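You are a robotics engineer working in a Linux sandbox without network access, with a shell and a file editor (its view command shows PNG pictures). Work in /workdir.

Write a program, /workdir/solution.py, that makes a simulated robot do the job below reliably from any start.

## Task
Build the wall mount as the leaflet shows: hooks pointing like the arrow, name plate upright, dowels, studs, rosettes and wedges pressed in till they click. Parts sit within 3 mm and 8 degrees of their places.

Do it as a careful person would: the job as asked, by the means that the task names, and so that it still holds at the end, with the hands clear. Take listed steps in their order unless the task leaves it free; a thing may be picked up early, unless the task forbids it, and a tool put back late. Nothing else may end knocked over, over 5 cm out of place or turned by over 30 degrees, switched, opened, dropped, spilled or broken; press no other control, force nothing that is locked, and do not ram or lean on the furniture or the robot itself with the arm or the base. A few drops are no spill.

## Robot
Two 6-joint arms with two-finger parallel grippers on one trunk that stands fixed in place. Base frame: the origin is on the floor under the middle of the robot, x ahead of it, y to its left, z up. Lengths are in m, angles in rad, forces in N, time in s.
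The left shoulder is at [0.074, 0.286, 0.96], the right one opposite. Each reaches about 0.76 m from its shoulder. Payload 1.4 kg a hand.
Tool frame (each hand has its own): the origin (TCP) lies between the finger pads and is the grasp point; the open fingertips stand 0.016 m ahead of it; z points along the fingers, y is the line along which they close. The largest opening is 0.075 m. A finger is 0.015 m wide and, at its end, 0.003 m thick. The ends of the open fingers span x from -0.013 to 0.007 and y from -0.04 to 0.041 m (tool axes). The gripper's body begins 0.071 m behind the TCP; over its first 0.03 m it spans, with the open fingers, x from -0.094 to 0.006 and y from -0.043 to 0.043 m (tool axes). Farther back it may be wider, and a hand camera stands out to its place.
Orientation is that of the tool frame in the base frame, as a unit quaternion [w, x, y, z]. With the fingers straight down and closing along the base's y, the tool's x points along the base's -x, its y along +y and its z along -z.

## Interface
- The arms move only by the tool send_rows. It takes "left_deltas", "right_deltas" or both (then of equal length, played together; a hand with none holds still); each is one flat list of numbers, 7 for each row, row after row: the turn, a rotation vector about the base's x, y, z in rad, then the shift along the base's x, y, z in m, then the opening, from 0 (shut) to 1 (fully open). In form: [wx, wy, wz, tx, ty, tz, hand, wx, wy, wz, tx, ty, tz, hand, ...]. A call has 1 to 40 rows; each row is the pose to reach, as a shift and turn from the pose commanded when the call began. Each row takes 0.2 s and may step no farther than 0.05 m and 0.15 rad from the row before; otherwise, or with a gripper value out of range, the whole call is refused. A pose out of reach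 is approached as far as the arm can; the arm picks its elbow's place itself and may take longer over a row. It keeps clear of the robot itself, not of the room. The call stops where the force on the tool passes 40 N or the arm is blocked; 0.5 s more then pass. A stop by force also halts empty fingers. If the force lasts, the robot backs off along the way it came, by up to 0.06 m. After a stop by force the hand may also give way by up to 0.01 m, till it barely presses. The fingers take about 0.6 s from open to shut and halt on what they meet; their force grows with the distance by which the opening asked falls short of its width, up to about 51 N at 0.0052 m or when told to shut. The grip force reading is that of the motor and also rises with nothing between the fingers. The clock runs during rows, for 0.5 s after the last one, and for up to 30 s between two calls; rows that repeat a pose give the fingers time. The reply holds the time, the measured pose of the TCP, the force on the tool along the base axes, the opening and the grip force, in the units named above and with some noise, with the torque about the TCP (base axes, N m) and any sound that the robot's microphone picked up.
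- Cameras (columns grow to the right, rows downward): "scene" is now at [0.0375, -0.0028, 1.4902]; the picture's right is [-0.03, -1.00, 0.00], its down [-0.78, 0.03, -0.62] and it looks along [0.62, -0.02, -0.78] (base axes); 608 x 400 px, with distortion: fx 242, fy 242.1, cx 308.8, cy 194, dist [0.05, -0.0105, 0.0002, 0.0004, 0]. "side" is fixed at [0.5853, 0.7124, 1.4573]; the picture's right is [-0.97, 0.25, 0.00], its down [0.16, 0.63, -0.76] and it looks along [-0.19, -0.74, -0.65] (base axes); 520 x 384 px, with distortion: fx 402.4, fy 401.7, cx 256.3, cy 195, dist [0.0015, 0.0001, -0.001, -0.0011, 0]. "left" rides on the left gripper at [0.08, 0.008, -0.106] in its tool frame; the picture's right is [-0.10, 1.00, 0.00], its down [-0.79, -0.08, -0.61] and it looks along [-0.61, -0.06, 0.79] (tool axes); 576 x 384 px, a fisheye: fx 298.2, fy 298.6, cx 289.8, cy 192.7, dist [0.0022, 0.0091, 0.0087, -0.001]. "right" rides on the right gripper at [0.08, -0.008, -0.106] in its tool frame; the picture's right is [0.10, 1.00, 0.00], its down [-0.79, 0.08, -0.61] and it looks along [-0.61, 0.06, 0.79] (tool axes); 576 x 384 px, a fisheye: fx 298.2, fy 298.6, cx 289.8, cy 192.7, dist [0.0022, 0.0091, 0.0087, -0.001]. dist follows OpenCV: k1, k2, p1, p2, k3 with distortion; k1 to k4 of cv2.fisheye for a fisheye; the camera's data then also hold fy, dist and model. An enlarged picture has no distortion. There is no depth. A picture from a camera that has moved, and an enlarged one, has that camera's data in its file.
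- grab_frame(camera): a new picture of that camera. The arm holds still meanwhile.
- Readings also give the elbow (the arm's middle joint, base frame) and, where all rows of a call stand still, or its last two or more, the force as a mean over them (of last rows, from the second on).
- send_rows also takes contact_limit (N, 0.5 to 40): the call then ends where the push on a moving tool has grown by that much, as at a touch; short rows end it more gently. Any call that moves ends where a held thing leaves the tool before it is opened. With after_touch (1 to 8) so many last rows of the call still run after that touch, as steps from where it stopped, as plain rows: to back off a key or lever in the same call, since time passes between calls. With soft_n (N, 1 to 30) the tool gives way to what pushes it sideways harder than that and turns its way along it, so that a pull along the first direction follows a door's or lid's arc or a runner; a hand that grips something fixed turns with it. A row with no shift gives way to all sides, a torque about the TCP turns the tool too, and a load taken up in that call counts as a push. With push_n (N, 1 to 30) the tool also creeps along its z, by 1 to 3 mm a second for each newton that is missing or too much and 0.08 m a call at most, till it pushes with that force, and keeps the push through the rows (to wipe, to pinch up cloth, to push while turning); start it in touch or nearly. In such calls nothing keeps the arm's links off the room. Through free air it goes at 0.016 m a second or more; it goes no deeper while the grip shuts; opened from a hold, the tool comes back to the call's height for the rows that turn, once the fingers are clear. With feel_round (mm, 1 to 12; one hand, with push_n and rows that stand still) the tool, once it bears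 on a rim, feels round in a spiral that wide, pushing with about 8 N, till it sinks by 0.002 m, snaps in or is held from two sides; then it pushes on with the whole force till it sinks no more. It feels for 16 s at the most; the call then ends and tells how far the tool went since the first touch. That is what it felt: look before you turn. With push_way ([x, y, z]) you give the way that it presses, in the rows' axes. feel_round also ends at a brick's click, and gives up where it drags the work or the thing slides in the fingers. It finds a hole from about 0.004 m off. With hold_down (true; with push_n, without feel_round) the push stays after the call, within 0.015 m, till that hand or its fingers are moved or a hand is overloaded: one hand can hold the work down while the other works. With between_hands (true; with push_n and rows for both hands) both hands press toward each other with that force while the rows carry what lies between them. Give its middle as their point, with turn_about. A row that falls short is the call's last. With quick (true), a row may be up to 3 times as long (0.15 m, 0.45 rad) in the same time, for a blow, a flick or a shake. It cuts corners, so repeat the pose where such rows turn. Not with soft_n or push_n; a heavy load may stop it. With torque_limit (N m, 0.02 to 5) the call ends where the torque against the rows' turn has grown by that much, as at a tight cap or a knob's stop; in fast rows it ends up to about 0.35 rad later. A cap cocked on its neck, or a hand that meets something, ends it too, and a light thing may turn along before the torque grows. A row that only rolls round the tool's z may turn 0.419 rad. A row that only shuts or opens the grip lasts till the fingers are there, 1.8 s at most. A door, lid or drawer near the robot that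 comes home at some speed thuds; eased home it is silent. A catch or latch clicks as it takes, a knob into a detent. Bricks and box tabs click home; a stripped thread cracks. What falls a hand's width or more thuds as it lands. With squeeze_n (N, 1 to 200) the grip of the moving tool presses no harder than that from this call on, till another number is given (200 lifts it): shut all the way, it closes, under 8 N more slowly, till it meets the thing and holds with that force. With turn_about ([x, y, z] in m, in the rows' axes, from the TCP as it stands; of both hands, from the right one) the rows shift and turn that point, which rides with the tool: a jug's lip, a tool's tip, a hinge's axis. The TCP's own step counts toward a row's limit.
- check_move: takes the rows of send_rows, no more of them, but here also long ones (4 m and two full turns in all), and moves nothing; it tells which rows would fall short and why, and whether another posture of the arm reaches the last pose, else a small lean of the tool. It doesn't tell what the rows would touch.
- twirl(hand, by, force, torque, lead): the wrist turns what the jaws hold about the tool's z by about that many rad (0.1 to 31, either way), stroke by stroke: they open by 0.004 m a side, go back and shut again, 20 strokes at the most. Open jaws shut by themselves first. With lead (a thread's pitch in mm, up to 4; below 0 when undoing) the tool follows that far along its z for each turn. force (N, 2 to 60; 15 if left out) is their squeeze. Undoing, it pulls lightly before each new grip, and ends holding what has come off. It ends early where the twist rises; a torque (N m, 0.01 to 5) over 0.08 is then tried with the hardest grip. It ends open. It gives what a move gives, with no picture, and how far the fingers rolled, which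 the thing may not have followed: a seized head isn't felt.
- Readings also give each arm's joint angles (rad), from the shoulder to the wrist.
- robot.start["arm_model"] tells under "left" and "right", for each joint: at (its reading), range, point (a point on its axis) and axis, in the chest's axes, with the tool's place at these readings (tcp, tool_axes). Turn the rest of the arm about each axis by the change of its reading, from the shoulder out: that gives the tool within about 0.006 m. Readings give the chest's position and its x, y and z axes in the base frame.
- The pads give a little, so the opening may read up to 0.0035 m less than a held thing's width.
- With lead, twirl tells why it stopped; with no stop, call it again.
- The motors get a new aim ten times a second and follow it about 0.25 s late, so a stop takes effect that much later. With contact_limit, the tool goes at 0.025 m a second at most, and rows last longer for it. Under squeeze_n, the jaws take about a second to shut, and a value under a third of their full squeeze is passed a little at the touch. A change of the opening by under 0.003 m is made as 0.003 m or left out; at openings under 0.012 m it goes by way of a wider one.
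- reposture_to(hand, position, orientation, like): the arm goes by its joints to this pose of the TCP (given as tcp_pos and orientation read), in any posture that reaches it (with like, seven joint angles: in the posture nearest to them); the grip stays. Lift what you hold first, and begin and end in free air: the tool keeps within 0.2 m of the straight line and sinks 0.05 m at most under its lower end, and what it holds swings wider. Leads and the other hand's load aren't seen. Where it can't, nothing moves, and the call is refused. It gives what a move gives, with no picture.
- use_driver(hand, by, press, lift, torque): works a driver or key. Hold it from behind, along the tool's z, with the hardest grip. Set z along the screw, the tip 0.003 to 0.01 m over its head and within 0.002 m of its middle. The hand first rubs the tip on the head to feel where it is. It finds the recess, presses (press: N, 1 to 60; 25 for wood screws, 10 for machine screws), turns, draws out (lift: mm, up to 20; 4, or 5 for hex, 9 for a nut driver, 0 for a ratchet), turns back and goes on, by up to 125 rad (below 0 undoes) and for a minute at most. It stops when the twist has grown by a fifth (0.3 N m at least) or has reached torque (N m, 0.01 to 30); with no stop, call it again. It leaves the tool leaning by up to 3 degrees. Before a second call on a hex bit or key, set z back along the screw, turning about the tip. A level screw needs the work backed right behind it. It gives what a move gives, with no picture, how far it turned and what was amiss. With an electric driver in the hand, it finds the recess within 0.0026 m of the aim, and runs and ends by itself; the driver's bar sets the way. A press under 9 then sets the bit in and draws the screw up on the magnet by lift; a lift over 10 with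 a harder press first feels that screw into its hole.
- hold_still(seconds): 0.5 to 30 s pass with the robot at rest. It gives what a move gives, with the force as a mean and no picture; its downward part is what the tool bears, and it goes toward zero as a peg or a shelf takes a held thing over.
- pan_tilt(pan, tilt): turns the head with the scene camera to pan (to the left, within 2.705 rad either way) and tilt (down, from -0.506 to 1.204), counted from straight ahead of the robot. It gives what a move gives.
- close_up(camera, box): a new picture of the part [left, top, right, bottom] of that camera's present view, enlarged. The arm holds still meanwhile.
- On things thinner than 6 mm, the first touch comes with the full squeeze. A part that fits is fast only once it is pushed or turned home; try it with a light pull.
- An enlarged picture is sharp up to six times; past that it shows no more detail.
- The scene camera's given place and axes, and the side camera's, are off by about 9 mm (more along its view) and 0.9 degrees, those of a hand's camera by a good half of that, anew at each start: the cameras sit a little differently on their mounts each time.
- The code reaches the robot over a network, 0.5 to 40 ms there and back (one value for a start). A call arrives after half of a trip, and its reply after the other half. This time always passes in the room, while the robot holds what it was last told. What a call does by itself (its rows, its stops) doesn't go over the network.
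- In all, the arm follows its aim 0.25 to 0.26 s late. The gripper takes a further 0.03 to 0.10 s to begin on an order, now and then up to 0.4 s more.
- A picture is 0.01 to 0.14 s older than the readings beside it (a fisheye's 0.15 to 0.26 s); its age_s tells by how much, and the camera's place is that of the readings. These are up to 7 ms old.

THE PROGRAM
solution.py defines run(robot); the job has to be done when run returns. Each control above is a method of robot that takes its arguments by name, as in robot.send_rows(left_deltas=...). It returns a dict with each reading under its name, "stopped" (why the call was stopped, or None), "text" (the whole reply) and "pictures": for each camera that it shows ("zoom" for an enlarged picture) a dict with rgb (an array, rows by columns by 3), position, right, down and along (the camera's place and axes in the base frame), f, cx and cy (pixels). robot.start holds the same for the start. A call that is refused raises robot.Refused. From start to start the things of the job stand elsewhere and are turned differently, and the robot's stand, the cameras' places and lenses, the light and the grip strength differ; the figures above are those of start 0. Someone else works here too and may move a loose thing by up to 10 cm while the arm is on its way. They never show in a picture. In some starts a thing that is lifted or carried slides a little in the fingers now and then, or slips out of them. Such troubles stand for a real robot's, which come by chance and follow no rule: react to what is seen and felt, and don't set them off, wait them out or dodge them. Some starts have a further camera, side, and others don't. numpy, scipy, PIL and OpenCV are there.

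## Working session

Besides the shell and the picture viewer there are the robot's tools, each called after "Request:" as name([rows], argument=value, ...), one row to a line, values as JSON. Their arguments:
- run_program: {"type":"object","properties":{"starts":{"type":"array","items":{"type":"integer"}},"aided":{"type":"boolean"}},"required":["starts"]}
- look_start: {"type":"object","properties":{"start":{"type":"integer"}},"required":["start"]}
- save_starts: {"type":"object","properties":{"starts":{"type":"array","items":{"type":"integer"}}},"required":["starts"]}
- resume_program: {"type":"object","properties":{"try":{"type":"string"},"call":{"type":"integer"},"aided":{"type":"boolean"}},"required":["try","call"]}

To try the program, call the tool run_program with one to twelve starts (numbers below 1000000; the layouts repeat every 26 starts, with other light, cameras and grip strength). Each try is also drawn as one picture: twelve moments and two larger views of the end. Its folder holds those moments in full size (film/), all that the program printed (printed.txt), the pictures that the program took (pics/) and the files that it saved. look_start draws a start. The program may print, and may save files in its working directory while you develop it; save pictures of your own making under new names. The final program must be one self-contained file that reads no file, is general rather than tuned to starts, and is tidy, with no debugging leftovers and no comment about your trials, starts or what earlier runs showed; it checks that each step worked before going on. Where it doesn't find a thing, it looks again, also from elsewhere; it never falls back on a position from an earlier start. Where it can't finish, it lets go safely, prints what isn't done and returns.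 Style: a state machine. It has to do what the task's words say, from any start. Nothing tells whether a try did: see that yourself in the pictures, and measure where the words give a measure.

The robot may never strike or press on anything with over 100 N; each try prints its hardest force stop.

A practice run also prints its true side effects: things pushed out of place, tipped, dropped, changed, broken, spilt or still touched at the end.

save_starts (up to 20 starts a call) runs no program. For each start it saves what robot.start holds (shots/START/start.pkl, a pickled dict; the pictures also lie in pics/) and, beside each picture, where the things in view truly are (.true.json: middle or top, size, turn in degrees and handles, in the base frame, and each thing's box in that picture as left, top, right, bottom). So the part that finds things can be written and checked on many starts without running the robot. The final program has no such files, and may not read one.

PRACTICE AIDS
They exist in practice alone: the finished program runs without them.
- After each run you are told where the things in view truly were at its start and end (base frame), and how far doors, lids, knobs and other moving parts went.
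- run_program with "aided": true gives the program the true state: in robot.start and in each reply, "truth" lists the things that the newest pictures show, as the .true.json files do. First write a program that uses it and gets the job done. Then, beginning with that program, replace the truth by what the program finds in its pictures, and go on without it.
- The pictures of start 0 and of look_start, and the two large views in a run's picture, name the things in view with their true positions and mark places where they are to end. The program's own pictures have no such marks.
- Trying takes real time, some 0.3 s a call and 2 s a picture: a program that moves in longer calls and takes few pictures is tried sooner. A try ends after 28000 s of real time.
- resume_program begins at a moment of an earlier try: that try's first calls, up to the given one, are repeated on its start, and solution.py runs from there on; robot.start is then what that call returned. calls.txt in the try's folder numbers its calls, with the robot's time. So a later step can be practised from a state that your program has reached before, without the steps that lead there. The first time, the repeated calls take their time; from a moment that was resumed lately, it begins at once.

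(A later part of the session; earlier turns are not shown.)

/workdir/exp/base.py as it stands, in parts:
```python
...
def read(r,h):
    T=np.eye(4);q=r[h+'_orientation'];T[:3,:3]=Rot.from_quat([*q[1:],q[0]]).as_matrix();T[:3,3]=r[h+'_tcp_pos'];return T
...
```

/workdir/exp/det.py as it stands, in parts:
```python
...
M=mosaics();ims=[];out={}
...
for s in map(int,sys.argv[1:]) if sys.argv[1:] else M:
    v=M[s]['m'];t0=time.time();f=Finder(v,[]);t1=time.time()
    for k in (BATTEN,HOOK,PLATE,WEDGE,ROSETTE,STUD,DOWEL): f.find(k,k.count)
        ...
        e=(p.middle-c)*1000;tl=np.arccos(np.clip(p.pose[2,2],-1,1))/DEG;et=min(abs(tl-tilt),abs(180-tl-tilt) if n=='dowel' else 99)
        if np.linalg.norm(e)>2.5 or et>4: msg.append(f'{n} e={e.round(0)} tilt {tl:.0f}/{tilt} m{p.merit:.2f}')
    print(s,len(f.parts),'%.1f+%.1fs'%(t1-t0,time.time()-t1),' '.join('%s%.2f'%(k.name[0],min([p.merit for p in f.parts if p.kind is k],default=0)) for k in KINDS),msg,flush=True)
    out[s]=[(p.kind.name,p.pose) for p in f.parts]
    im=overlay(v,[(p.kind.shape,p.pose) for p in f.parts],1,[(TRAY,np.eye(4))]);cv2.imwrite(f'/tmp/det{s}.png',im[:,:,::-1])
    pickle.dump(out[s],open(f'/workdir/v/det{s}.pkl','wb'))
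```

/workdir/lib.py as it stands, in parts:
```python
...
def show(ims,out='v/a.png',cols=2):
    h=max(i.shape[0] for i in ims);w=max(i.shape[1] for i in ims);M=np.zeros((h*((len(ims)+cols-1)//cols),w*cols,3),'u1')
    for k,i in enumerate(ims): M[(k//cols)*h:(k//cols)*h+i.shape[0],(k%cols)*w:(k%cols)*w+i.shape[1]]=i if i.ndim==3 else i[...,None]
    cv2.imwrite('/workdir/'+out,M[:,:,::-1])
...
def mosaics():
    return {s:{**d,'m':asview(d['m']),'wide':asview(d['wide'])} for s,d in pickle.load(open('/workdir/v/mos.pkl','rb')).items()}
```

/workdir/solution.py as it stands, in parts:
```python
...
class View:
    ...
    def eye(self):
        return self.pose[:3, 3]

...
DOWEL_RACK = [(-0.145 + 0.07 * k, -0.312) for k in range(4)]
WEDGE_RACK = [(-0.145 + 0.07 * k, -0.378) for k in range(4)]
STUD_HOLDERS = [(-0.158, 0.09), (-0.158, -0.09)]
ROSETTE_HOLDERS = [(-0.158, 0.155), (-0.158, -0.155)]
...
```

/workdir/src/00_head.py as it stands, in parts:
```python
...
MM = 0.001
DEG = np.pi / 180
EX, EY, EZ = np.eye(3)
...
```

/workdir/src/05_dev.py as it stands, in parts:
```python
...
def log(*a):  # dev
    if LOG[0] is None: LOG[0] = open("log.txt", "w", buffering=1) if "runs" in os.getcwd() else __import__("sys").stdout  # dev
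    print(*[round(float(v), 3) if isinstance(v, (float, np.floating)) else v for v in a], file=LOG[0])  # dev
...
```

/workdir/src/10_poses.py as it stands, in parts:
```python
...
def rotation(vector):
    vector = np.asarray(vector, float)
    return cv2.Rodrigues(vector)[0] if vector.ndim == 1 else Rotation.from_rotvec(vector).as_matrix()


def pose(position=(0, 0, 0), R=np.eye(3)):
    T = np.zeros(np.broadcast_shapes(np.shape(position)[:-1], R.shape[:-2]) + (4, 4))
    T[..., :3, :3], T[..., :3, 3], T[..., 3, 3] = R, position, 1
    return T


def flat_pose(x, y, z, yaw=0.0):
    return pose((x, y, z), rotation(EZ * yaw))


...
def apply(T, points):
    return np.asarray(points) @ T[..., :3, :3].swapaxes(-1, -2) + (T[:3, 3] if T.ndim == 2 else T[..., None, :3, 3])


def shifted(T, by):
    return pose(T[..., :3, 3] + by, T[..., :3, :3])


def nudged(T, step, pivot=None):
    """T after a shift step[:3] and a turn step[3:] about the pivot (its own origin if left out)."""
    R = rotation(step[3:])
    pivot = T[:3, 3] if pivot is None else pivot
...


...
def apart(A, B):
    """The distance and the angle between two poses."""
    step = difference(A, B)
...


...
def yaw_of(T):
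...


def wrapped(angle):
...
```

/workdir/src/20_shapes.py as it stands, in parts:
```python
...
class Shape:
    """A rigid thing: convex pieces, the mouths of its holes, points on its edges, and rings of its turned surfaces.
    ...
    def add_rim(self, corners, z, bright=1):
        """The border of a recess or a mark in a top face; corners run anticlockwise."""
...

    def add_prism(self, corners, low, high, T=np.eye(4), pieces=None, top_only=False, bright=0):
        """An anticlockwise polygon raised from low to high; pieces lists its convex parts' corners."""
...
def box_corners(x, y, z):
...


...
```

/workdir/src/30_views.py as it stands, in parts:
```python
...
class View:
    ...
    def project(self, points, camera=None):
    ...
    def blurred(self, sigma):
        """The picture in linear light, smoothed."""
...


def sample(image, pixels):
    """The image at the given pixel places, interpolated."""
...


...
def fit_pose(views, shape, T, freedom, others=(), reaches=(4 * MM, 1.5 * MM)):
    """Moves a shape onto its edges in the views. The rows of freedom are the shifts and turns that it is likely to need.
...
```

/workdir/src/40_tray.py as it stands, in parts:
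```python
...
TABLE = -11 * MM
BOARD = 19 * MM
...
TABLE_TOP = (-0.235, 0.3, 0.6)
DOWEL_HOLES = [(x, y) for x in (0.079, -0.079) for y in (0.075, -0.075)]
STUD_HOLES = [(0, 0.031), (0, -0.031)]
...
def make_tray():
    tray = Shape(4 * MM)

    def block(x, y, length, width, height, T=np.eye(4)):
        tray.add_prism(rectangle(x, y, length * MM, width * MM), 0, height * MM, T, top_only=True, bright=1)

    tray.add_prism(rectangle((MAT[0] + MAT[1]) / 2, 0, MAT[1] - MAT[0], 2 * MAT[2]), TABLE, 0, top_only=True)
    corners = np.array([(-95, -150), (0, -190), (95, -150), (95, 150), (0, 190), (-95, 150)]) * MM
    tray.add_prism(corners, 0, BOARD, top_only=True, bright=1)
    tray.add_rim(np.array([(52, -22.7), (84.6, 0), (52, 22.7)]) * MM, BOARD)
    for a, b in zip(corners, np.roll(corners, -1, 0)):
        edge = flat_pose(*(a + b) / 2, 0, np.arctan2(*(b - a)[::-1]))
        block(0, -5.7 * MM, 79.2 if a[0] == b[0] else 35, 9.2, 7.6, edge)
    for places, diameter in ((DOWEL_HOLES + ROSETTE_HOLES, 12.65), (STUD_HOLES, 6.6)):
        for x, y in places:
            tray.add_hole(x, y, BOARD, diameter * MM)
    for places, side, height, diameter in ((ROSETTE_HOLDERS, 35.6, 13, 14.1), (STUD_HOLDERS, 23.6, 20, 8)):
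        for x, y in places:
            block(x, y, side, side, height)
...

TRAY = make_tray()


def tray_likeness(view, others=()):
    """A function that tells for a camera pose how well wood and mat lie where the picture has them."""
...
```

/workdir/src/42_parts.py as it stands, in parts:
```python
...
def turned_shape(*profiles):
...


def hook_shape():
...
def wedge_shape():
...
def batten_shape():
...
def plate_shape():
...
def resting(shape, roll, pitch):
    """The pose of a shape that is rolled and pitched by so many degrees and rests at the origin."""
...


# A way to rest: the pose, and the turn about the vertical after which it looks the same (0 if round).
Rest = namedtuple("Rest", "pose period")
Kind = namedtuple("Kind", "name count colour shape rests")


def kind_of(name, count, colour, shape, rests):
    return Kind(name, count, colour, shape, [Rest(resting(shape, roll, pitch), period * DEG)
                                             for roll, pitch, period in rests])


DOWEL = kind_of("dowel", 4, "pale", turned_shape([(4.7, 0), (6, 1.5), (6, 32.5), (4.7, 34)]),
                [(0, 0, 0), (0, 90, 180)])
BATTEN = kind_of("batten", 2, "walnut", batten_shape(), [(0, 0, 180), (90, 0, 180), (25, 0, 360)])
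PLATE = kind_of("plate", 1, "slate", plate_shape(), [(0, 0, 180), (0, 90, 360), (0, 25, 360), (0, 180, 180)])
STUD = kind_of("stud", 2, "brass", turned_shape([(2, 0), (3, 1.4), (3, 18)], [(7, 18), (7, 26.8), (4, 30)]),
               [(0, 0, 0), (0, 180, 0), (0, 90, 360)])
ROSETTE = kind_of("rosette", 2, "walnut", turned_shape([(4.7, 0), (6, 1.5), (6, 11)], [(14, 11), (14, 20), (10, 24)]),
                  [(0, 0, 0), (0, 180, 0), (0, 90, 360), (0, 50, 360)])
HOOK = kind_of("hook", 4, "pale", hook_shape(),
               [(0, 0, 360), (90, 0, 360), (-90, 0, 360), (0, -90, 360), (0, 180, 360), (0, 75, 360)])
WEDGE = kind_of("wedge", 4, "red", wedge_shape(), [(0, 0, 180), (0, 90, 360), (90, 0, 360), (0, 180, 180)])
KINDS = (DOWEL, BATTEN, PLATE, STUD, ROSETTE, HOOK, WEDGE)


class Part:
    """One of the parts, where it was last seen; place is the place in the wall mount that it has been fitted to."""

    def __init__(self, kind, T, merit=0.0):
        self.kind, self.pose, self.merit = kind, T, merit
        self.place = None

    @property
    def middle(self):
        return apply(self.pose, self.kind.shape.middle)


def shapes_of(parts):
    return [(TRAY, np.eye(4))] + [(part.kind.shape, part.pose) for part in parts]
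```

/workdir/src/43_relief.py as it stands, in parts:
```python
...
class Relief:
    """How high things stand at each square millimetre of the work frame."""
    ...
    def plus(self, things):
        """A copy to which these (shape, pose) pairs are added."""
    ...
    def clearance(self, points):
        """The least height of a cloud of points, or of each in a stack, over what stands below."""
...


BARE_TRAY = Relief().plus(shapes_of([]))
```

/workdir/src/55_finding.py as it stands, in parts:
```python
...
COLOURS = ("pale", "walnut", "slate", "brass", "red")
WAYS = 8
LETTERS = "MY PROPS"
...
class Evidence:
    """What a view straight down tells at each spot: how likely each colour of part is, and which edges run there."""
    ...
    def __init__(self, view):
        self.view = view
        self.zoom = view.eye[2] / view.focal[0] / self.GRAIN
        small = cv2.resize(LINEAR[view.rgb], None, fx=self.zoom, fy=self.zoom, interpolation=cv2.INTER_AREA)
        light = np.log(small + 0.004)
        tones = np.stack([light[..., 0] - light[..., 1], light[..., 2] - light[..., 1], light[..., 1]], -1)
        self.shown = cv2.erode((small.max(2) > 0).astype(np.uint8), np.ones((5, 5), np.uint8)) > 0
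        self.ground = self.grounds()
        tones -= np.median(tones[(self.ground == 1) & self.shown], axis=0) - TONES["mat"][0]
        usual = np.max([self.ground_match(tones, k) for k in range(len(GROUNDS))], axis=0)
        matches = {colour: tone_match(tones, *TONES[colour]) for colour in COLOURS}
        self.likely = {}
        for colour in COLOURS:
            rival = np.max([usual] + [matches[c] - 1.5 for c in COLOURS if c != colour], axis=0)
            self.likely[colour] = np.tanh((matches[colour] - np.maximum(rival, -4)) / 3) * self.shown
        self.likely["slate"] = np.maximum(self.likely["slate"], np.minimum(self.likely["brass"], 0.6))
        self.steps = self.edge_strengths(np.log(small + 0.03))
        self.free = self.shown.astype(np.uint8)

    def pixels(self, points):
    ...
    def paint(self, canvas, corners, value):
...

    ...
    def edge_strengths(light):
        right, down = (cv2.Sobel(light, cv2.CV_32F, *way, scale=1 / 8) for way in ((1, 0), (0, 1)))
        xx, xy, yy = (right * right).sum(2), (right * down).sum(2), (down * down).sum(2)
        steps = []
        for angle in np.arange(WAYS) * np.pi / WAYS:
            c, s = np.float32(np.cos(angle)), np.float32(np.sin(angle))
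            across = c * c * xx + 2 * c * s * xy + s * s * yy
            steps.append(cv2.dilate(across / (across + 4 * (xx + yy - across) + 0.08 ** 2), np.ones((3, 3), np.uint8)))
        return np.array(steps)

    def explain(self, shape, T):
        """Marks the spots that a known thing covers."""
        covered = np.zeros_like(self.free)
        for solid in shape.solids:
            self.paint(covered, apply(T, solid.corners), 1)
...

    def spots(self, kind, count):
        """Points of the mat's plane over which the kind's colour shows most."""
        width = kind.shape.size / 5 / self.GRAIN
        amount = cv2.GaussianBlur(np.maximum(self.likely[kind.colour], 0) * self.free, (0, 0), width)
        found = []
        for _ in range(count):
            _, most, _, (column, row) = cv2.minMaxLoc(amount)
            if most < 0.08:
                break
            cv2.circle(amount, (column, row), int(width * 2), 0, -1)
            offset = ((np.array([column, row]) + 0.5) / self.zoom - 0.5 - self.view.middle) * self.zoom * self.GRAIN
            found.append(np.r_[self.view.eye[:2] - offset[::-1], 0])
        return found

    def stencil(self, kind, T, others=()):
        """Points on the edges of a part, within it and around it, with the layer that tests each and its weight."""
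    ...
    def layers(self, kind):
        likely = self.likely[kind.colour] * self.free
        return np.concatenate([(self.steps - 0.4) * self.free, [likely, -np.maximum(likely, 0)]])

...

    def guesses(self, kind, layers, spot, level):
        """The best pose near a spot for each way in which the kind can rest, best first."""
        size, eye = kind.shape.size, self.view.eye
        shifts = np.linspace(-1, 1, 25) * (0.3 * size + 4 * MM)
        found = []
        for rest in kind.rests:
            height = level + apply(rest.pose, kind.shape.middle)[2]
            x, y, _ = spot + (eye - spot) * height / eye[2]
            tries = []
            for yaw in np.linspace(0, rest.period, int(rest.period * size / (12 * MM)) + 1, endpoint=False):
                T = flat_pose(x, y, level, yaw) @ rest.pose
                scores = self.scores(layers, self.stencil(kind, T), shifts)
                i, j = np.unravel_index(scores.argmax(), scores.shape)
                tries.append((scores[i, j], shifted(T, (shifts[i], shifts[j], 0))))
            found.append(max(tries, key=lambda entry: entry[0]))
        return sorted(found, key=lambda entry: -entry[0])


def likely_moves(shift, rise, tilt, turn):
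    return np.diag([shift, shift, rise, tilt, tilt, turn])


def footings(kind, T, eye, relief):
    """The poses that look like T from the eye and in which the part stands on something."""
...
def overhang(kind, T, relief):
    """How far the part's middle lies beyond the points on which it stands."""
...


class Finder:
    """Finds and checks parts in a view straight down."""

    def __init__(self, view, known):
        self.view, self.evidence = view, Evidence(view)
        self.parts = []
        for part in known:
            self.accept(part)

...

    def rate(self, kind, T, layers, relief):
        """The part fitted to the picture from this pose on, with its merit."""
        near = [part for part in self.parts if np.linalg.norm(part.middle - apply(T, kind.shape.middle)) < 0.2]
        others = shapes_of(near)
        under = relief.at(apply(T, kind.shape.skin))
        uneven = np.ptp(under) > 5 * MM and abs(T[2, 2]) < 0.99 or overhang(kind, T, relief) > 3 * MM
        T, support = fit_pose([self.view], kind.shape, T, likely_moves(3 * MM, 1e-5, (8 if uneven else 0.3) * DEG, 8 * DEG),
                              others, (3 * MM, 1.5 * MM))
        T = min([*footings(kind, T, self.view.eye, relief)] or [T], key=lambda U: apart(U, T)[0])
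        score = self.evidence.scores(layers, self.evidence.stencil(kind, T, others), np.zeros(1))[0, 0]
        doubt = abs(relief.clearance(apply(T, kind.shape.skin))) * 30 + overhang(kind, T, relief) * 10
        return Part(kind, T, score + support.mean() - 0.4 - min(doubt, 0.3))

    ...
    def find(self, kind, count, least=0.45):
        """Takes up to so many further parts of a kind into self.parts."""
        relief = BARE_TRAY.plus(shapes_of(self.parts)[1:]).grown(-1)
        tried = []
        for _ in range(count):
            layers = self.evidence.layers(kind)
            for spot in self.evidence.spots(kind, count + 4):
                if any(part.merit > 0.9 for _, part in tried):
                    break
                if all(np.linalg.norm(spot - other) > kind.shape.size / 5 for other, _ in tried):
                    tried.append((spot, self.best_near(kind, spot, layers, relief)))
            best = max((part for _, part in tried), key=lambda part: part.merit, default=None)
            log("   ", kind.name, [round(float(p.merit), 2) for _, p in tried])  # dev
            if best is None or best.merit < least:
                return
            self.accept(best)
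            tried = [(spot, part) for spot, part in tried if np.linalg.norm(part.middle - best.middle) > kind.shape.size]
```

View /workdir/v/a.png

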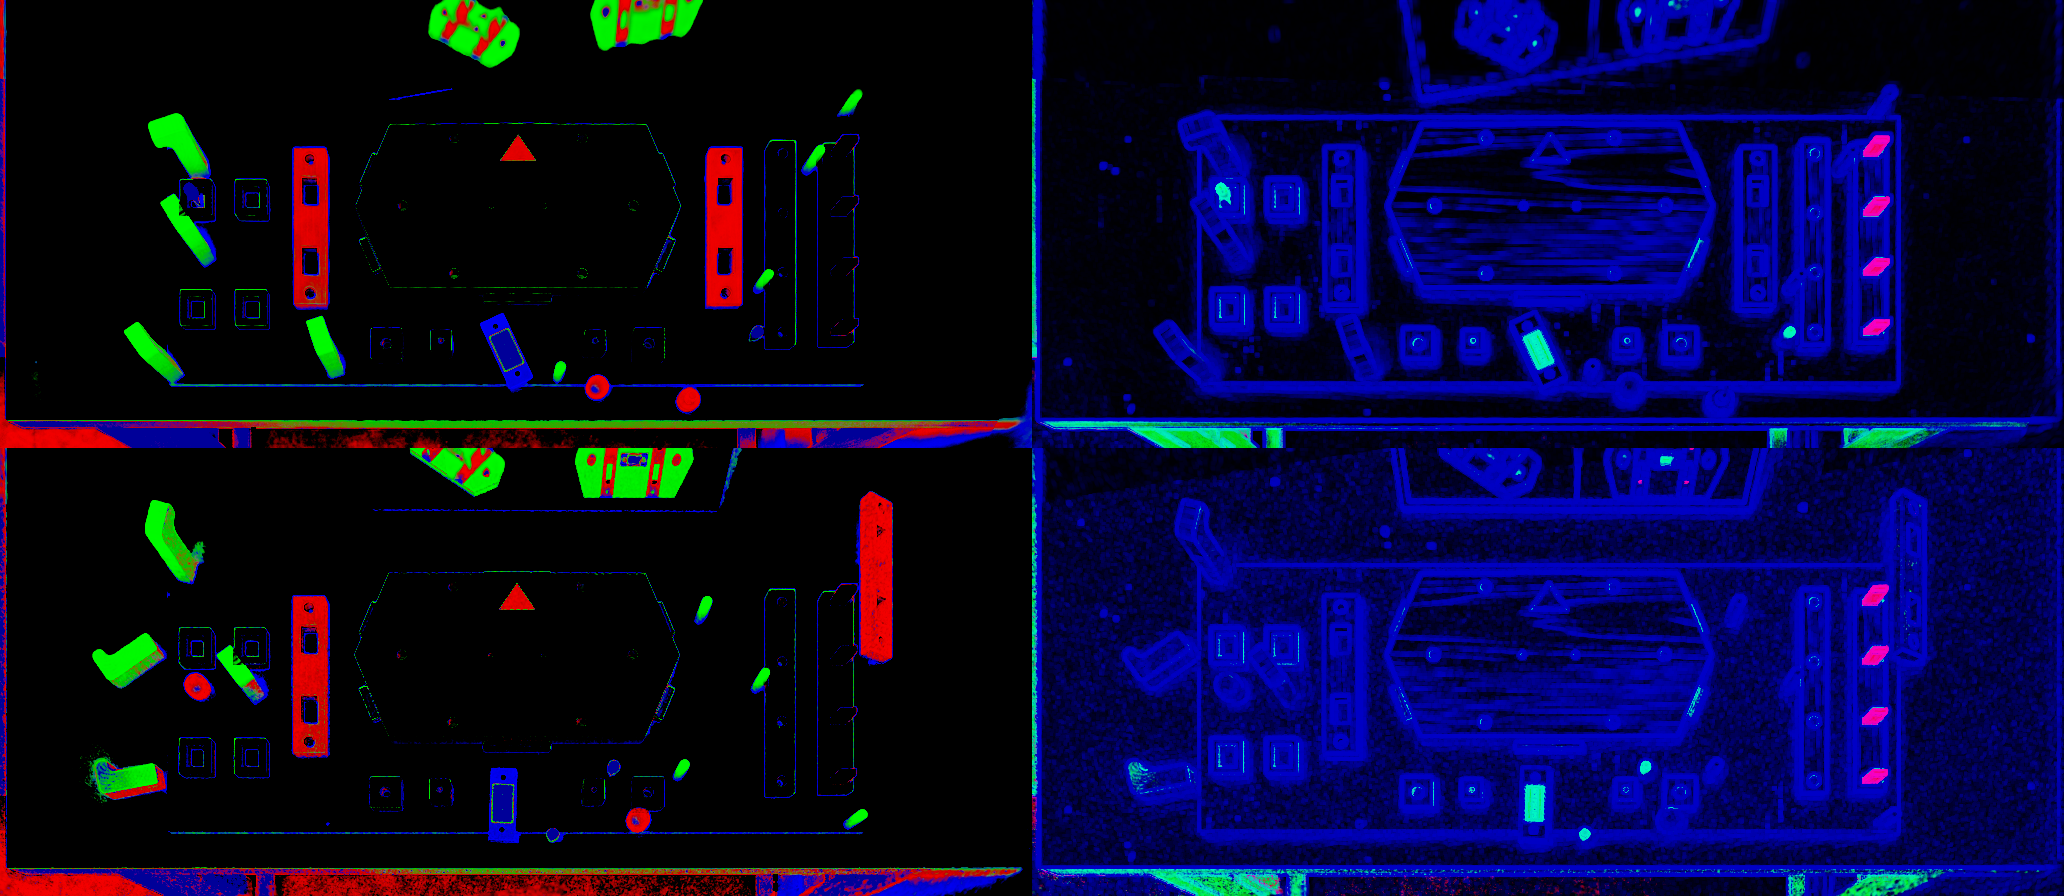

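```bash
cd /workdir && python3 - <<'E'
p='/workdir/src/40_tray.py';t=open(p).read()
t=t.replace('''TRAY = make_tray()
''','''TRAY = make_tray()
LEAFLET = Shape(10 * MM)
LEAFLET.add_prism([(0, 0), (0.195, 0), (0.146, 0.273)], -0.205, 0.205, pose(R=rotation(EX * np.pi / 2)))
''')
t=t.replace('''    tray.add_rim(np.array([(52, -22.7), (84.6, 0), (52, 22.7)]) * MM, BOARD)
''','''    tray.add_rim(ARROW, BOARD)
''')
t=t.replace('''DOWEL_HOLES =''','''ARROW = np.array([(52, -22.7), (84.6, 0), (52, 22.7)]) * MM
DOWEL_HOLES =''')
t+='''

def find_leaflet(view):
    """The pose of the leaflet's stand behind the mat, by its white border against the table."""
    along, up = np.linspace(-0.19, 0.19, 20), np.linspace(0.02, 0.12, 6)
    border = np.vstack([np.c_[along * 0, along], np.c_[up, up * 0 + 0.205], np.c_[up, up * 0 - 0.205]])
    outward = np.repeat([(-1, 0), (0, 1), (0, -1)], (20, 6, 6), axis=0) * 7 * MM
    inside, outside = ((border + side * outward) @ [(0.47, 0, 0.88), (0, 1, 0)] for side in (-1, 1))
    light = np.log(view.blurred(0.7).sum(2) + 0.01)
    x, y, yaw = box_corners(np.arange(0.11, 0.32, 0.005), np.arange(-0.25, 0.25, 0.007), np.arange(-24, 25, 2) * DEG).T
    poses = pose(np.c_[x, y, x * 0 + TABLE], rotation(np.outer(yaw, EZ)))
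    steps = sample(light, view.project(apply(poses, inside))) - sample(light, view.project(apply(poses, outside)))
    return poses[np.tanh(steps * 4).mean(1).argmax()]
'''
open(p,'w').write(t)
p='/workdir/src/42_parts.py';t=open(p).read()
t=t.replace('''    return [(TRAY, np.eye(4))] + [(part.kind.shape, part.pose) for part in parts]''','''    return [(part.kind.shape, part.pose) for part in parts]''')
open(p,'w').write(t)
p='/workdir/src/43_relief.py';t=open(p).read()
t=t.replace("Relief().plus(shapes_of([]))","Relief().plus([(TRAY, np.eye(4))])")
open(p,'w').write(t)
p='/workdir/src/55_finding.py';t=open(p).read()
t=t.replace('''        self.free = self.shown.astype(np.uint8)
''','''        self.free = np.zeros(self.shown.shape, np.uint8)
        self.paint(self.free, box_corners(TABLE_TOP[:2], (-TABLE_TOP[2], TABLE_TOP[2]), [TABLE]), 1)
        self.paint(self.free, np.c_[ARROW, np.full(3, BOARD)], 0)
        self.free &= self.shown
''')
t=t.replace('''        steps = []
        for angle in np.arange(WAYS) * np.pi / WAYS:
            c, s = np.float32(np.cos(angle)), np.float32(np.sin(angle))
            across = c * c * xx + 2 * c * s * xy + s * s * yy
            steps.append(cv2.dilate(across / (across + 4 * (xx + yy - across) + 0.08 ** 2), np.ones((3, 3), np.uint8)))
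        return np.array(steps)
''','''        steps = []
        for angle in np.arange(WAYS) * np.pi / WAYS:
            c, s = np.float32(np.cos(angle)), np.float32(np.sin(angle))
            across = c * c * xx + 2 * c * s * xy + s * s * yy
            beside = np.zeros((3, 3), np.uint8)
            beside[1 + round(s), 1 + round(c)] = beside[1 - round(s), 1 - round(c)] = 1
            ridge = (across >= cv2.dilate(across, beside)) * across / (across + 3 * (xx + yy - across) + 0.07 ** 2)
            near = cv2.dilate(ridge, None)
            steps.append(np.max([ridge, 0.85 * near, 0.4 * cv2.dilate(near, None)], axis=0))
        return np.array(steps)
''')
t=t.replace('''    def __init__(self, view, known):
        self.view, self.evidence = view, Evidence(view)
''','''    def __init__(self, view, known, covers):
        self.view, self.evidence = view, Evidence(view)
        self.covers = [(TRAY, np.eye(4)), *covers]
        for shape, T in covers:
            self.evidence.explain(shape, T)
''')
t=t.replace("others = shapes_of(near)","others = self.covers + shapes_of(near)").replace("shapes_of(self.parts)[1:]","shapes_of(self.parts)")
t=t.replace("(self.steps - 0.4)","(self.steps - 0.3)")
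open(p,'w').write(t)
p='/workdir/exp/det.py';t=open(p).read()
t=t.replace("f=Finder(v,[])","Lf=find_leaflet(M[s]['wide']);f=Finder(v,[],[(LEAFLET,Lf)])").replace("for p in f.parts],1,","for p in f.parts]+[(LEAFLET,Lf)],1,")
open(p,'w').write(t)
E
V=1 ./py exp/det.py 0 1 | cut -c1-400
```

```text
    batten [1.28]
    batten [1.36]
    hook [1.11]
    hook [1.28]
    hook [0.94]
    hook [1.1]
    plate [1.47]
    wedge [1.32]
    wedge [1.33]
    wedge [1.34]
    wedge [1.28]
    rosette [1.29]
    rosette [1.1]
    stud [1.05]
    stud [0.84, 0.05, 0.06, 0.83, 0.63, 0.84]
    dowel [0.79, 0.92]
    dowel [0.79, 0.98]
    dowel [0.79, 0.93]
    dowel [0.79, 0.78, 0.78, -0.07, -0.07, 0.78, 0.78, 0.78]
0 19 0.9+3.6s d0.79 b1.28 p1.47 s0.84 r1.10 h0.94 w1.28 ['plate e=[ 0. -0.  1.] tilt 180/0 m1.47', 'hook e=[-3. -1.  0.] tilt 0/0 m0.94', 'hook e=[10.  7.  0.] tilt 180/0 m1.10']
    batten [1.12]
    batten [1.34]
    hook [1.11]
    hook [1.11]
    hook [0.71, 1.06]
    hook [0.71, 0.37, 0.39, -1.0, 0.28, -1.0, -1.0, 0.71]
    plate [1.3]
    wedge [1.27]
    wedge [0.52, 1.19]
    wedge [0.52, 0.97]
    wedge [0.52, 1.35]
    rosette [0.93]
    rosette [1.03]
    stud [0.98]
    stud [1.13]
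    dowel [0.92]
    dowel [1.02]
    dowel [0.94]
    dowel [1.01]
1 19 0.8+4.9s d0.92 b1.12 p1.30 s0.98 r0.93 h0.71 w0.97 ['plate e=[0. 1. 1.] tilt 180/0 m1.30', 'wedge e=[-0. -1. -2.] tilt 5/0 m0.97', 'wedge e=[-3.  3.  7.] tilt 4/0 m1.19']
```

```bash
cd /workdir && (./py exp/det.py 0 1 2 3 4 5 6 7 8 9 > /tmp/a.txt & ./py exp/det.py 10 11 12 13 14 15 16 17 18 19 > /tmp/b.txt; wait); cat /tmp/a.txt /tmp/b.txt | cut -c1-330
```

```text
0 19 1.2+4.3s d0.79 b1.28 p1.47 s0.84 r1.10 h0.94 w1.28 ['plate e=[ 0. -0.  1.] tilt 180/0 m1.47', 'hook e=[-3. -1.  0.] tilt 0/0 m0.94', 'hook e=[10.  7.  0.] tilt 180/0 m1.10']
1 19 0.9+5.7s d0.92 b1.12 p1.30 s0.98 r0.93 h0.71 w0.97 ['plate e=[0. 1. 1.] tilt 180/0 m1.30', 'wedge e=[-0. -1. -2.] tilt 5/0 m0.97', 'wedge e=[-3.  3.  7.] tilt 4/0 m1.19']
2 19 0.9+5.6s d0.91 b1.26 p1.21 s0.79 r0.91 h0.86 w1.22 ['plate e=[-0.  0.  1.] tilt 180/0 m1.21', 'wedge e=[-3.  2.  5.] tilt 3/0 m1.24']
3 19 0.9+6.2s d0.82 b1.24 p1.27 s0.95 r1.04 h0.69 w1.25 ['plate e=[-0. -0.  1.] tilt 180/0 m1.27']
4 19 1.0+3.9s d0.76 b1.17 p1.29 s0.98 r0.94 h0.98 w1.17 ['plate e=[0. 0. 1.] tilt 180/0 m1.29']
5 19 0.9+6.8s d0.84 b1.17 p0.65 s0.60 r1.02 h0.79 w1.27 ['plate e=[-57. 301.   1.] tilt 90/0 m0.65']
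6 19 0.9+9.9s d0.90 b0.61 p0.81 s0.60 r1.02 h0.58 w1.31 ['plate e=[0. 0. 1.] tilt 180/0 m0.81', 'hook e=[ 18.  16. -22.] tilt 75/0 m1.44', 'wedge e=[-3.  3.  7.] tilt 4/0 m1.32', 'batten e=[-0. -3.  0.] tilt 0/0 m0.61']
7 19 0.9+6.5s d0.69 b1.17 p1.35 s0.88 r0.50 h0.87 w1.19 ['plate e=[ 0. -0.  1.] tilt 180/0 m1.35']
8 16 0.9+8.9s d0.69 b1.33 p1.14 s0.89 r0.00 h0.63 w1.16 ['dowel e=[ 10.  -3. -11.] tilt 87/0 m0.69', 'wedge e=[-2.  1.  3.] tilt 0/0 m1.16', 'batten e=[   0. -490.    0.] tilt 0/0 m1.33']
9 19 0.9+7.9s d0.76 b1.21 p1.08 s0.71 r0.98 h0.57 w1.25 []
10 19 1.2+6.9s d0.74 b1.14 p1.28 s0.89 r1.02 h0.79 w1.14 ['plate e=[0. 0. 1.] tilt 180/0 m1.28']
11 19 0.9+5.7s d0.77 b1.22 p1.39 s1.00 r0.92 h0.81 w1.20 ['plate e=[ 0. -0.  1.] tilt 180/0 m1.39']
12 19 1.1+4.0s d0.80 b1.16 p1.12 s0.94 r0.76 h0.97 w1.08 ['plate e=[0. 0. 1.] tilt 180/0 m1.12', 'wedge e=[-2.  2.  4.] tilt 0/0 m1.08']
13 19 1.0+5.7s d0.94 b1.20 p1.30 s1.00 r1.09 h0.75 w1.23 ['plate e=[0. 0. 1.] tilt 180/0 m1.30']
14 19 0.8+6.3s d0.95 b1.33 p0.55 s0.61 r0.98 h0.69 w1.28 ['plate e=[ 456. -122.    5.] tilt 91/27 m0.55', 'hook e=[1. 2. 0.] tilt 0/0 m1.08', 'wedge e=[-3.  3.  7.] tilt 2/0 m1.31']
15 19 1.0+7.4s d0.75 b1.24 p1.20 s1.05 r1.08 h0.82 w0.91 ['plate e=[0. 1. 1.] tilt 180/0 m1.20', 'wedge e=[-7.  7. 14.] tilt 0/0 m0.91', 'wedge e=[-2.  2.  5.] tilt 3/0 m1.16']
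16 19 1.0+6.7s d0.68 b1.25 p1.07 s0.98 r0.90 h0.74 w1.26 ['plate e=[-0.  1.  1.] tilt 180/0 m1.07']
17 19 0.8+8.2s d0.68 b1.32 p1.28 s0.88 r0.87 h0.56 w1.24 ['dowel e=[ 19.  -9. -23.] tilt 90/0 m0.79', 'plate e=[0. 0. 1.] tilt 180/0 m1.28']
18 16 0.8+5.9s d0.98 b1.34 p1.20 s0.83 r0.92 h0.77 w0.96 ['dowel e=[313.  65. -11.] tilt 0/0 m0.98', 'dowel e=[286.  22. -11.] tilt 0/0 m0.98', 'dowel e=[181. 104. -11.] tilt 0/0 m0.98', 'plate e=[-0.  1.  1.] tilt 180/0 m1.20', 'wedge e=[-3.  3.  8.] tilt 3/0 m1.15', 'wedge e=[-7.  7. 14.] tilt 0/0 m0.96']
19 19 0.9+6.0s d0.80 b1.27 p1.38 s1.03 r0.95 h0.78 w1.31 ['plate e=[0. 0. 1.] tilt 180/0 m1.38']
```

```bash
cd /workdir && cat > exp/ev.py <<'E'
from lib import *
M=mosaics();ims=[]
for s in map(int,sys.argv[1:]):
    e=Evidence(M[s]['m']);f=lambda c:(np.clip(e.likely[c],0,1)*255).astype('u1')
    ims+=[np.dstack([f('walnut'),f('pale'),f('slate')])[60:430,60:940],cv2.resize(cv2.imread(f'/tmp/det{s}.png')[:,:,::-1],None,fx=.5,fy=.5,interpolation=cv2.INTER_AREA)[60:430,60:940]]
show(ims)
E
./py exp/ev.py 6 8 14 18
```

```text
(no output)
```

View /workdir/v/a.png

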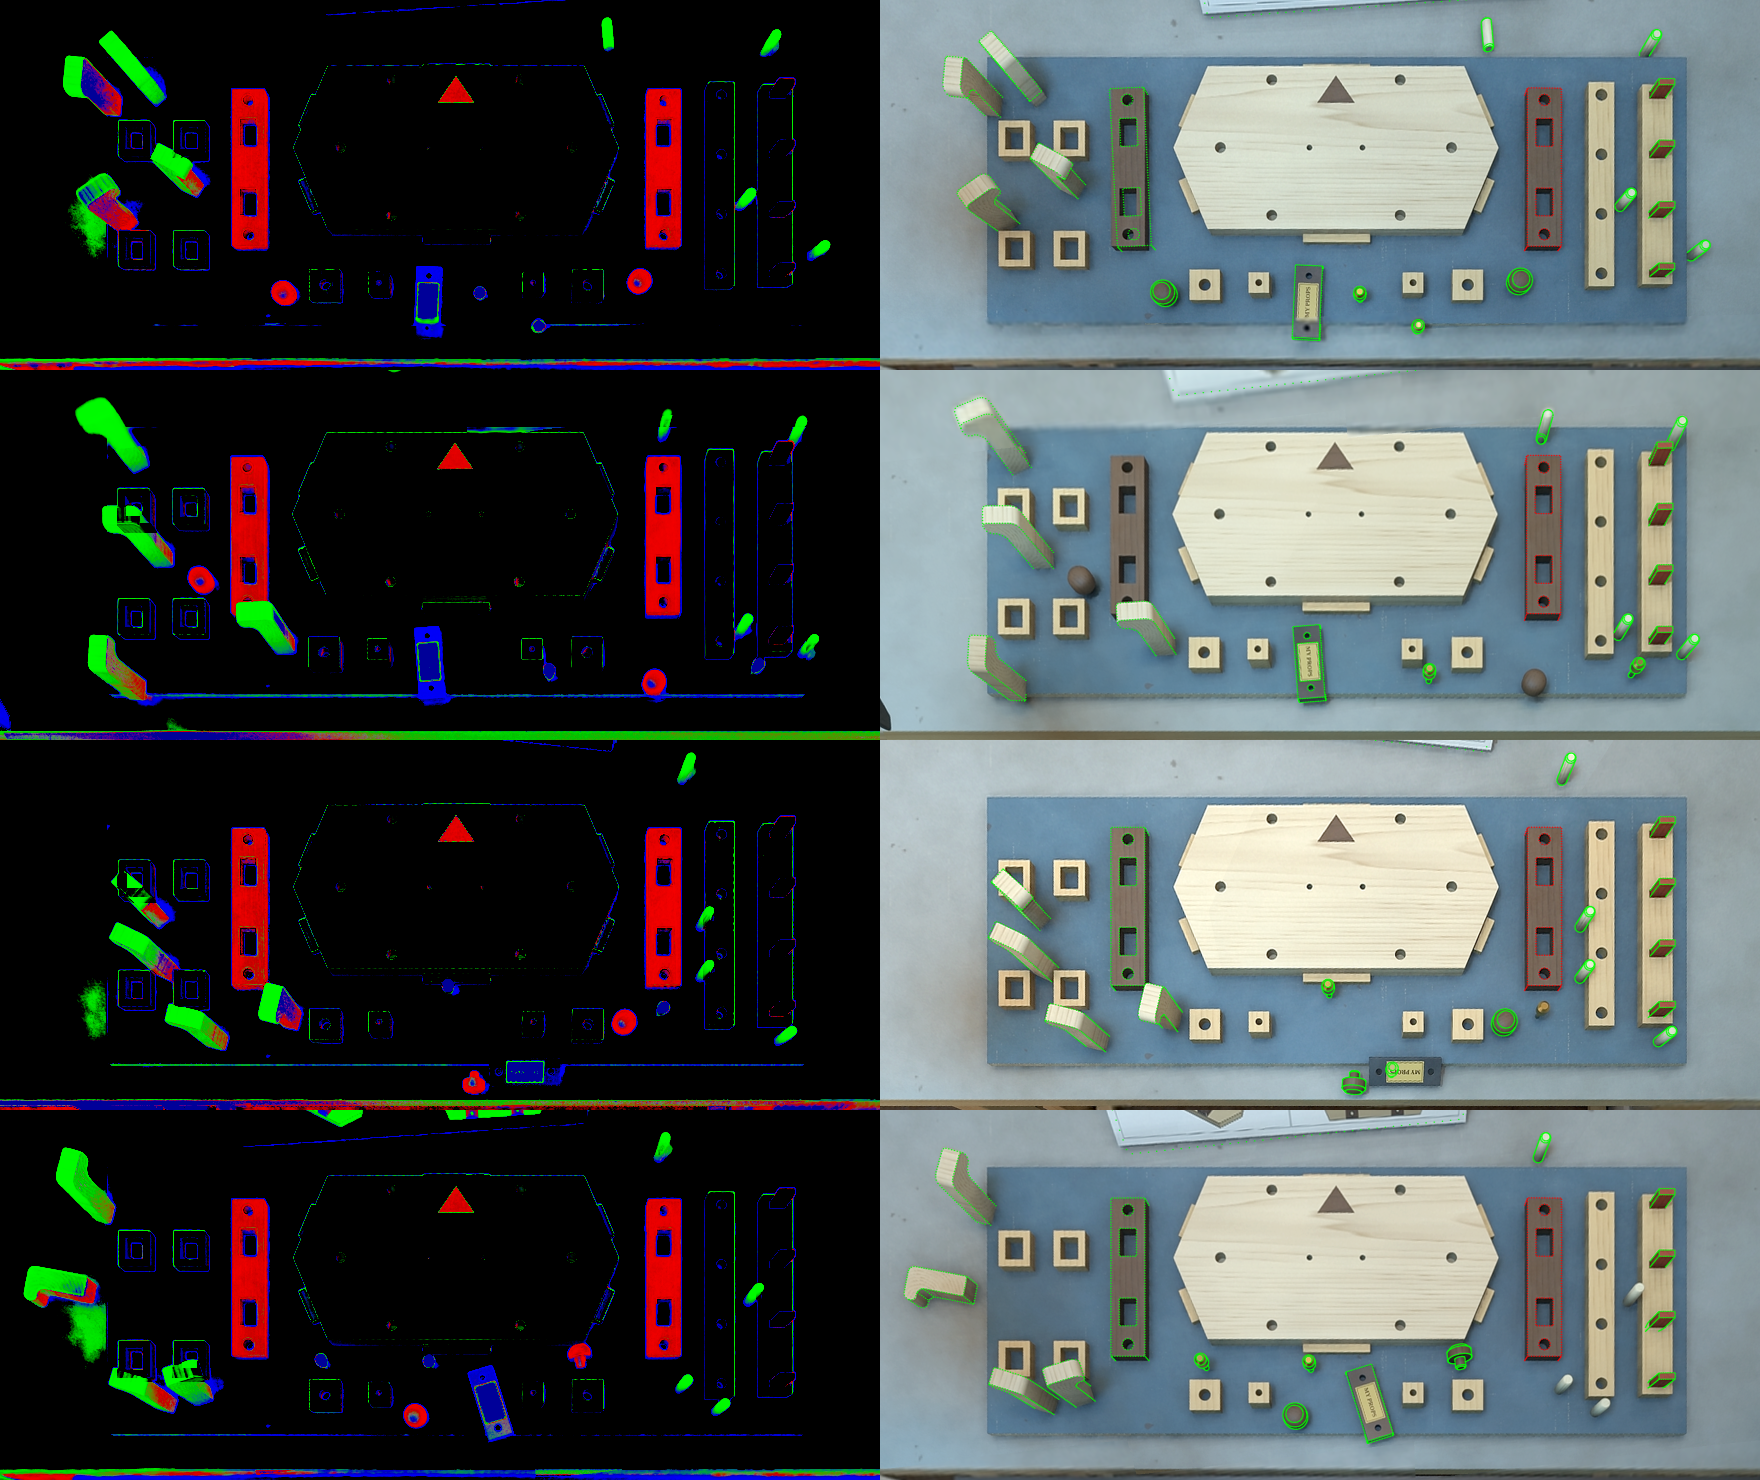

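```bash
cd /workdir && python3 - <<'E'
p='/workdir/src/42_parts.py';t=open(p).read()
i=t.index('# A way to rest');j=t.index('class Part')
t=t[:i]+'''# A way to rest: the pose, and the turn about the vertical after which it looks the same (0 if round).
Rest = namedtuple("Rest", "pose period")


class Kind:
    """A kind of part. Its rests are given as roll, pitch and period in degrees; seats are its poses in the holders."""

    def __init__(self, name, count, colour, shape, rests, seats=()):
        self.name, self.count, self.colour, self.shape, self.seats = name, count, colour, shape, seats
        self.rests = [Rest(resting(shape, roll, pitch), period * DEG) for roll, pitch, period in rests]


DOWEL = Kind("dowel", 4, "pale", turned_shape([(4.7, 0), (6, 1.5), (6, 32.5), (4.7, 34)]),
             [(0, 0, 0), (0, 90, 180)], [flat_pose(x, y, 0) for x, y in DOWEL_RACK])
BATTEN = Kind("batten", 2, "walnut", batten_shape(), [(0, 0, 180), (90, 0, 180), (25, 0, 360)])
PLATE = Kind("plate", 1, "slate", plate_shape(), [(0, 0, 180), (0, 90, 360), (0, 25, 360)])
STUD = Kind("stud", 2, "brass", turned_shape([(2, 0), (3, 1.4), (3, 18)], [(7, 18), (7, 26.8), (4, 30)]),
            [(0, 0, 0), (0, 180, 0), (0, 90, 360)], [flat_pose(x, y, 2 * MM) for x, y in STUD_HOLDERS])
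ROSETTE = Kind("rosette", 2, "walnut", turned_shape([(4.7, 0), (6, 1.5), (6, 11)], [(14, 11), (14, 20), (10, 24)]),
               [(0, 0, 0), (0, 180, 0), (0, 90, 360), (0, 50, 360)],
               [flat_pose(x, y, 2 * MM) for x, y in ROSETTE_HOLDERS])
HOOK = Kind("hook", 4, "pale", hook_shape(),
            [(0, 0, 360), (90, 0, 360), (-90, 0, 360), (0, -90, 360), (0, 180, 360), (0, 75, 360)])
WEDGE = Kind("wedge", 4, "red", wedge_shape(), [(0, 0, 180), (0, 90, 360), (90, 0, 360), (0, 180, 180)],
             [flat_pose(x, y, 0) for x, y in WEDGE_RACK])
KINDS = (DOWEL, BATTEN, PLATE, STUD, ROSETTE, HOOK, WEDGE)


'''+t[j:]
open(p,'w').write(t)
p='/workdir/src/55_finding.py';t=open(p).read()
t=t.replace('''            rival = np.max([usual] + [matches[c] - 1.5 for c in COLOURS if c != colour], axis=0)
            self.likely[colour] = np.tanh((matches[colour] - np.maximum(rival, -4)) / 3) * self.shown
''','''            rival = np.max([usual] + [matches[c] for c in COLOURS if c != colour], axis=0)
            self.likely[colour] = sum(share * np.tanh((matches[colour] - np.maximum(other, -4)) / 3)
                                      for share, other in ((0.65, usual), (0.35, rival)))
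''').replace("np.minimum(self.likely[\"brass\"], 0.6)","self.likely[\"brass\"]")
t=t.replace('''        amount = cv2.GaussianBlur(np.maximum(self.likely[kind.colour], 0) * self.free, (0, 0), width)
''','''        amount, edges = (cv2.GaussianBlur(layer * self.free, (0, 0), width)
                         for layer in (np.maximum(self.likely[kind.colour], 0), self.steps.max(0)))
        amount *= np.minimum(edges / 0.3, 1)
''').replace("int(width * 2), 0, -1)","int(width * 2.5), 0, -1)")
i=t.index("    def guesses");j=t.index("def likely_moves")
t=t[:i]+'''    def best_of(self, kind, layers, poses, shifts):
        """The score and the pose of the best shift of any of these poses."""
        scores = np.array([self.scores(layers, self.stencil(kind, T), shifts) for T in poses])
        k, i, j = np.unravel_index(scores.argmax(), scores.shape)
        return scores[k, i, j], shifted(poses[k], (shifts[i], shifts[j], 0))

    def guesses(self, kind, layers, spot, level):
        """The best pose near a spot for each way in which the kind can rest, best first."""
        size, eye = kind.shape.size, self.view.eye
        step = max(self.GRAIN, size / 40)
        spread = np.array([cv2.dilate(layer, None, iterations=int(step / self.GRAIN / 2)) for layer in layers])
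        found = []
        for rest in kind.rests:
            height = level + apply(rest.pose, kind.shape.middle)[2]
            x, y, _ = spot + (eye - spot) * height / eye[2]
            yaws = np.linspace(0, rest.period, int(rest.period * size / step / 7) + 1, endpoint=False)
            _, T = self.best_of(kind, spread, [flat_pose(x, y, level, yaw) @ rest.pose for yaw in yaws],
                                np.arange(-16, 17) * step)
            turns = np.linspace(-0.6, 0.6, 5) * rest.period / len(yaws)
            poses = [nudged(T, np.r_[0, 0, 0, 0, 0, turn], apply(T, kind.shape.middle)) for turn in turns]
            found.append(self.best_of(kind, layers, poses, np.linspace(-2, 2, 13) * step))
        return sorted(found, key=lambda entry: -entry[0])


def read_label(view, T):
    """The name plate's pose, turned as its label shows; and how clearly the letters tell their way up."""
    letters = np.zeros((60, 400), np.uint8)
    cv2.putText(letters, LETTERS, (0, 50), cv2.FONT_HERSHEY_TRIPLEX, 2, 255, 4)
    x, y, wide, high = cv2.boundingRect(letters)
    letters = np.pad(cv2.resize(letters[y:y + high, x:x + wide], (148, 20), interpolation=cv2.INTER_AREA), 6)
    letters = cv2.GaussianBlur(letters.astype(np.float32), (0, 0), 2)
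    if T[2, 2] < 0:
        T = T @ pose(EZ * 9 * MM, rotation(EY * np.pi))
    spots = box_corners(np.arange(24, -25, -1) * MM / 4, np.arange(85, -86, -1) * MM / 4, [9 * MM])
    label = sample(view.blurred(0.5), view.project(apply(T, spots))).reshape(49, 171, 3)
    rim = sample(view.blurred(0.5), view.project(apply(T, box_corners((-0.009, 0.009), (-0.034, 0.034), [9 * MM]))))
    if np.median(label[..., 0]) < 2 * np.median(rim[:, 0]):
        return T @ pose(EZ * 9 * MM, rotation(EY * np.pi)), 0.0
    upright, turned = (cv2.matchTemplate(-label[::way, ::way, 1], letters, cv2.TM_CCOEFF_NORMED).max()
                       for way in (1, -1))
    return T @ flat_pose(0, 0, 0, 0 if upright > turned else np.pi), abs(upright - turned)


'''+t[j:]
i=t.index("    def rate");j=t.index("    def find")
t=t[:i]+'''    def rate(self, kind, T, layers, relief=None):
        """The part fitted to the picture from this pose on, with its merit; with a relief, it is stood on that."""
        near = [part for part in self.parts if np.linalg.norm(part.middle - apply(T, kind.shape.middle)) < 0.2]
        others = self.covers + shapes_of(near)
        moves, doubt = likely_moves(0.5 * MM, 1e-5, 1 * DEG, 2 * DEG), 0.0
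        if relief is not None:
            uneven = overhang(kind, T, relief) > 2 * MM or np.ptp(relief.at(apply(T, kind.shape.skin))) > 5 * MM
            moves = likely_moves(3 * MM, 1e-5, (8 if uneven and abs(T[2, 2]) < 0.99 else 0.3) * DEG, 8 * DEG)
        T, support = fit_pose([self.view], kind.shape, T, moves, others, (3 * MM, 1.5 * MM))
        if relief is not None:
            T = min([*footings(kind, T, self.view.eye, relief)] or [T], key=lambda U: apart(U, T)[0])
            doubt = abs(relief.clearance(apply(T, kind.shape.skin))) * 30 + overhang(kind, T, relief) * 20
            doubt = min(doubt, 0.3) + (0.1 if T[2, 2] > 0.99 else 0.2)
        score = self.evidence.scores(layers, self.evidence.stencil(kind, T, others), np.zeros(1))[0, 0]
        return Part(kind, T, score + support.mean() - 0.3 - doubt)

    def best_near(self, kind, spot, layers, relief):
        level = np.median(BARE_TRAY.at(spot + box_corners(*[np.linspace(-0.02, 0.02, 5)] * 2, [0])))
        guesses = self.evidence.guesses(kind, layers, spot, level)
        rated = [self.rate(kind, U, layers, relief) for score, T in guesses if score > max(0.1, guesses[0][0] - 0.3)
                 for U in [*footings(kind, T, self.view.eye, relief)] or [T]]
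        rated += [self.rate(kind, T, layers) for T in kind.seats if np.linalg.norm(T[:3, 3] - spot) < 0.05]
        best = max(rated, key=lambda part: part.merit, default=Part(kind, np.eye(4), -1))
        if kind is PLATE and abs(best.pose[2, 2]) > 0.7:
            best.pose, clear = read_label(self.view, best.pose)
            log("label", clear)  # dev
        return best

'''+t[j:]
t=t.replace("count + 4)","count + 6)").replace("part.merit > 0.9","part.merit > 0.85")
open(p,'w').write(t)
p='/workdir/exp/det.py';t=open(p).read()
t=t.replace("        if np.linalg.norm(e)>2.5 or et>4:","        if n in('plate','hook') and tilt<45 and abs(wrapped(yaw_of(p.pose)-(yaw+90)*DEG))>4*DEG: msg.append(f'{n} yaw {wrapped(yaw_of(p.pose)-(yaw+90)*DEG)/DEG:.0f}')\n        if np.linalg.norm(e)>2.5 or et>4:")
t=t.replace("    print(s,","    if os.environ.get('X'):\n        n=len(f.parts)\n        for k in KINDS: f.find(k,1,.3);msg+=['X %s %.2f'%(p.kind.name,p.merit) for p in f.parts[n:]];f.parts=f.parts[:n]\n    print(s,")
open(p,'w').write(t)
E
cat > exp/all.sh <<'E'
cd /workdir; (./py exp/det.py 0 1 2 3 4 5 6 7 8 9 > /tmp/a.txt & ./py exp/det.py 10 11 12 13 14 15 16 17 18 19 > /tmp/b.txt; wait); cat /tmp/a.txt /tmp/b.txt | cut -c1-330
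E
X=1 bash exp/all.sh
```

```text
0 19 1.1+5.5s d0.81 b1.28 p1.36 s0.83 r1.10 h1.13 w1.38 []
1 19 1.1+8.3s d1.01 b1.02 p1.15 s1.03 r0.93 h0.81 w1.38 ['X plate 0.39']
2 19 0.9+7.3s d0.93 b1.28 p1.18 s0.80 r0.86 h0.89 w1.33 []
3 19 0.9+6.9s d0.88 b1.25 p1.20 s0.95 r1.04 h0.75 w1.34 []
4 19 0.9+7.3s d0.80 b1.18 p1.23 s0.97 r0.95 h1.01 w1.26 []
5 19 0.9+11.4s d0.86 b1.18 p1.25 s1.05 r1.02 h0.78 w1.35 ['hook e=[2. 1. 0.] tilt 0/0 m1.14', 'X plate 0.55']
6 19 0.9+10.7s d0.88 b1.38 p0.81 s0.66 r1.01 h0.80 w1.40 []
7 18 0.8+6.2s d0.59 b1.18 p1.22 s0.88 r0.92 h0.86 w1.28 ['X rosette 0.43']
8 19 0.8+9.4s d0.72 b1.10 p1.12 s0.88 r0.88 h0.60 w1.27 []
9 19 0.8+8.0s d0.79 b1.21 p1.24 s0.70 r0.89 h0.62 w1.34 ['dowel e=[ 3. -1.  0.] tilt 0/0 m0.79']
10 19 1.2+10.9s d0.81 b1.18 p1.26 s0.88 r1.01 h0.81 w1.24 []
11 19 0.9+7.5s d0.86 b1.23 p1.34 s1.00 r0.85 h0.77 w1.30 []
12 19 0.9+5.6s d0.87 b1.17 p1.12 s0.94 r0.68 h0.99 w1.33 []
13 19 0.9+8.8s d0.99 b1.21 p1.28 s1.00 r1.08 h0.70 w1.32 []
14 19 0.9+7.6s d1.00 b1.34 p0.56 s0.94 r0.88 h0.86 w1.38 ['plate yaw 78', 'plate e=[ 459. -122.    5.] tilt 90/27 m0.56', 'X plate 0.38', 'X stud 0.30']
15 19 0.9+6.7s d0.76 b1.28 p1.10 s1.09 r1.10 h0.96 w1.24 []
16 19 0.8+8.7s d0.66 b1.27 p1.05 s1.02 r0.77 h0.80 w1.37 []
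17 19 0.9+9.8s d0.73 b1.34 p1.20 s0.88 r0.86 h0.62 w1.33 ['X stud 0.71']
18 19 0.9+10.7s d1.01 b1.35 p0.94 s0.82 r0.85 h0.84 w1.36 ['X dowel 0.40']
19 19 0.9+7.3s d0.87 b1.28 p1.33 s1.02 r0.96 h0.83 w1.40 []
```

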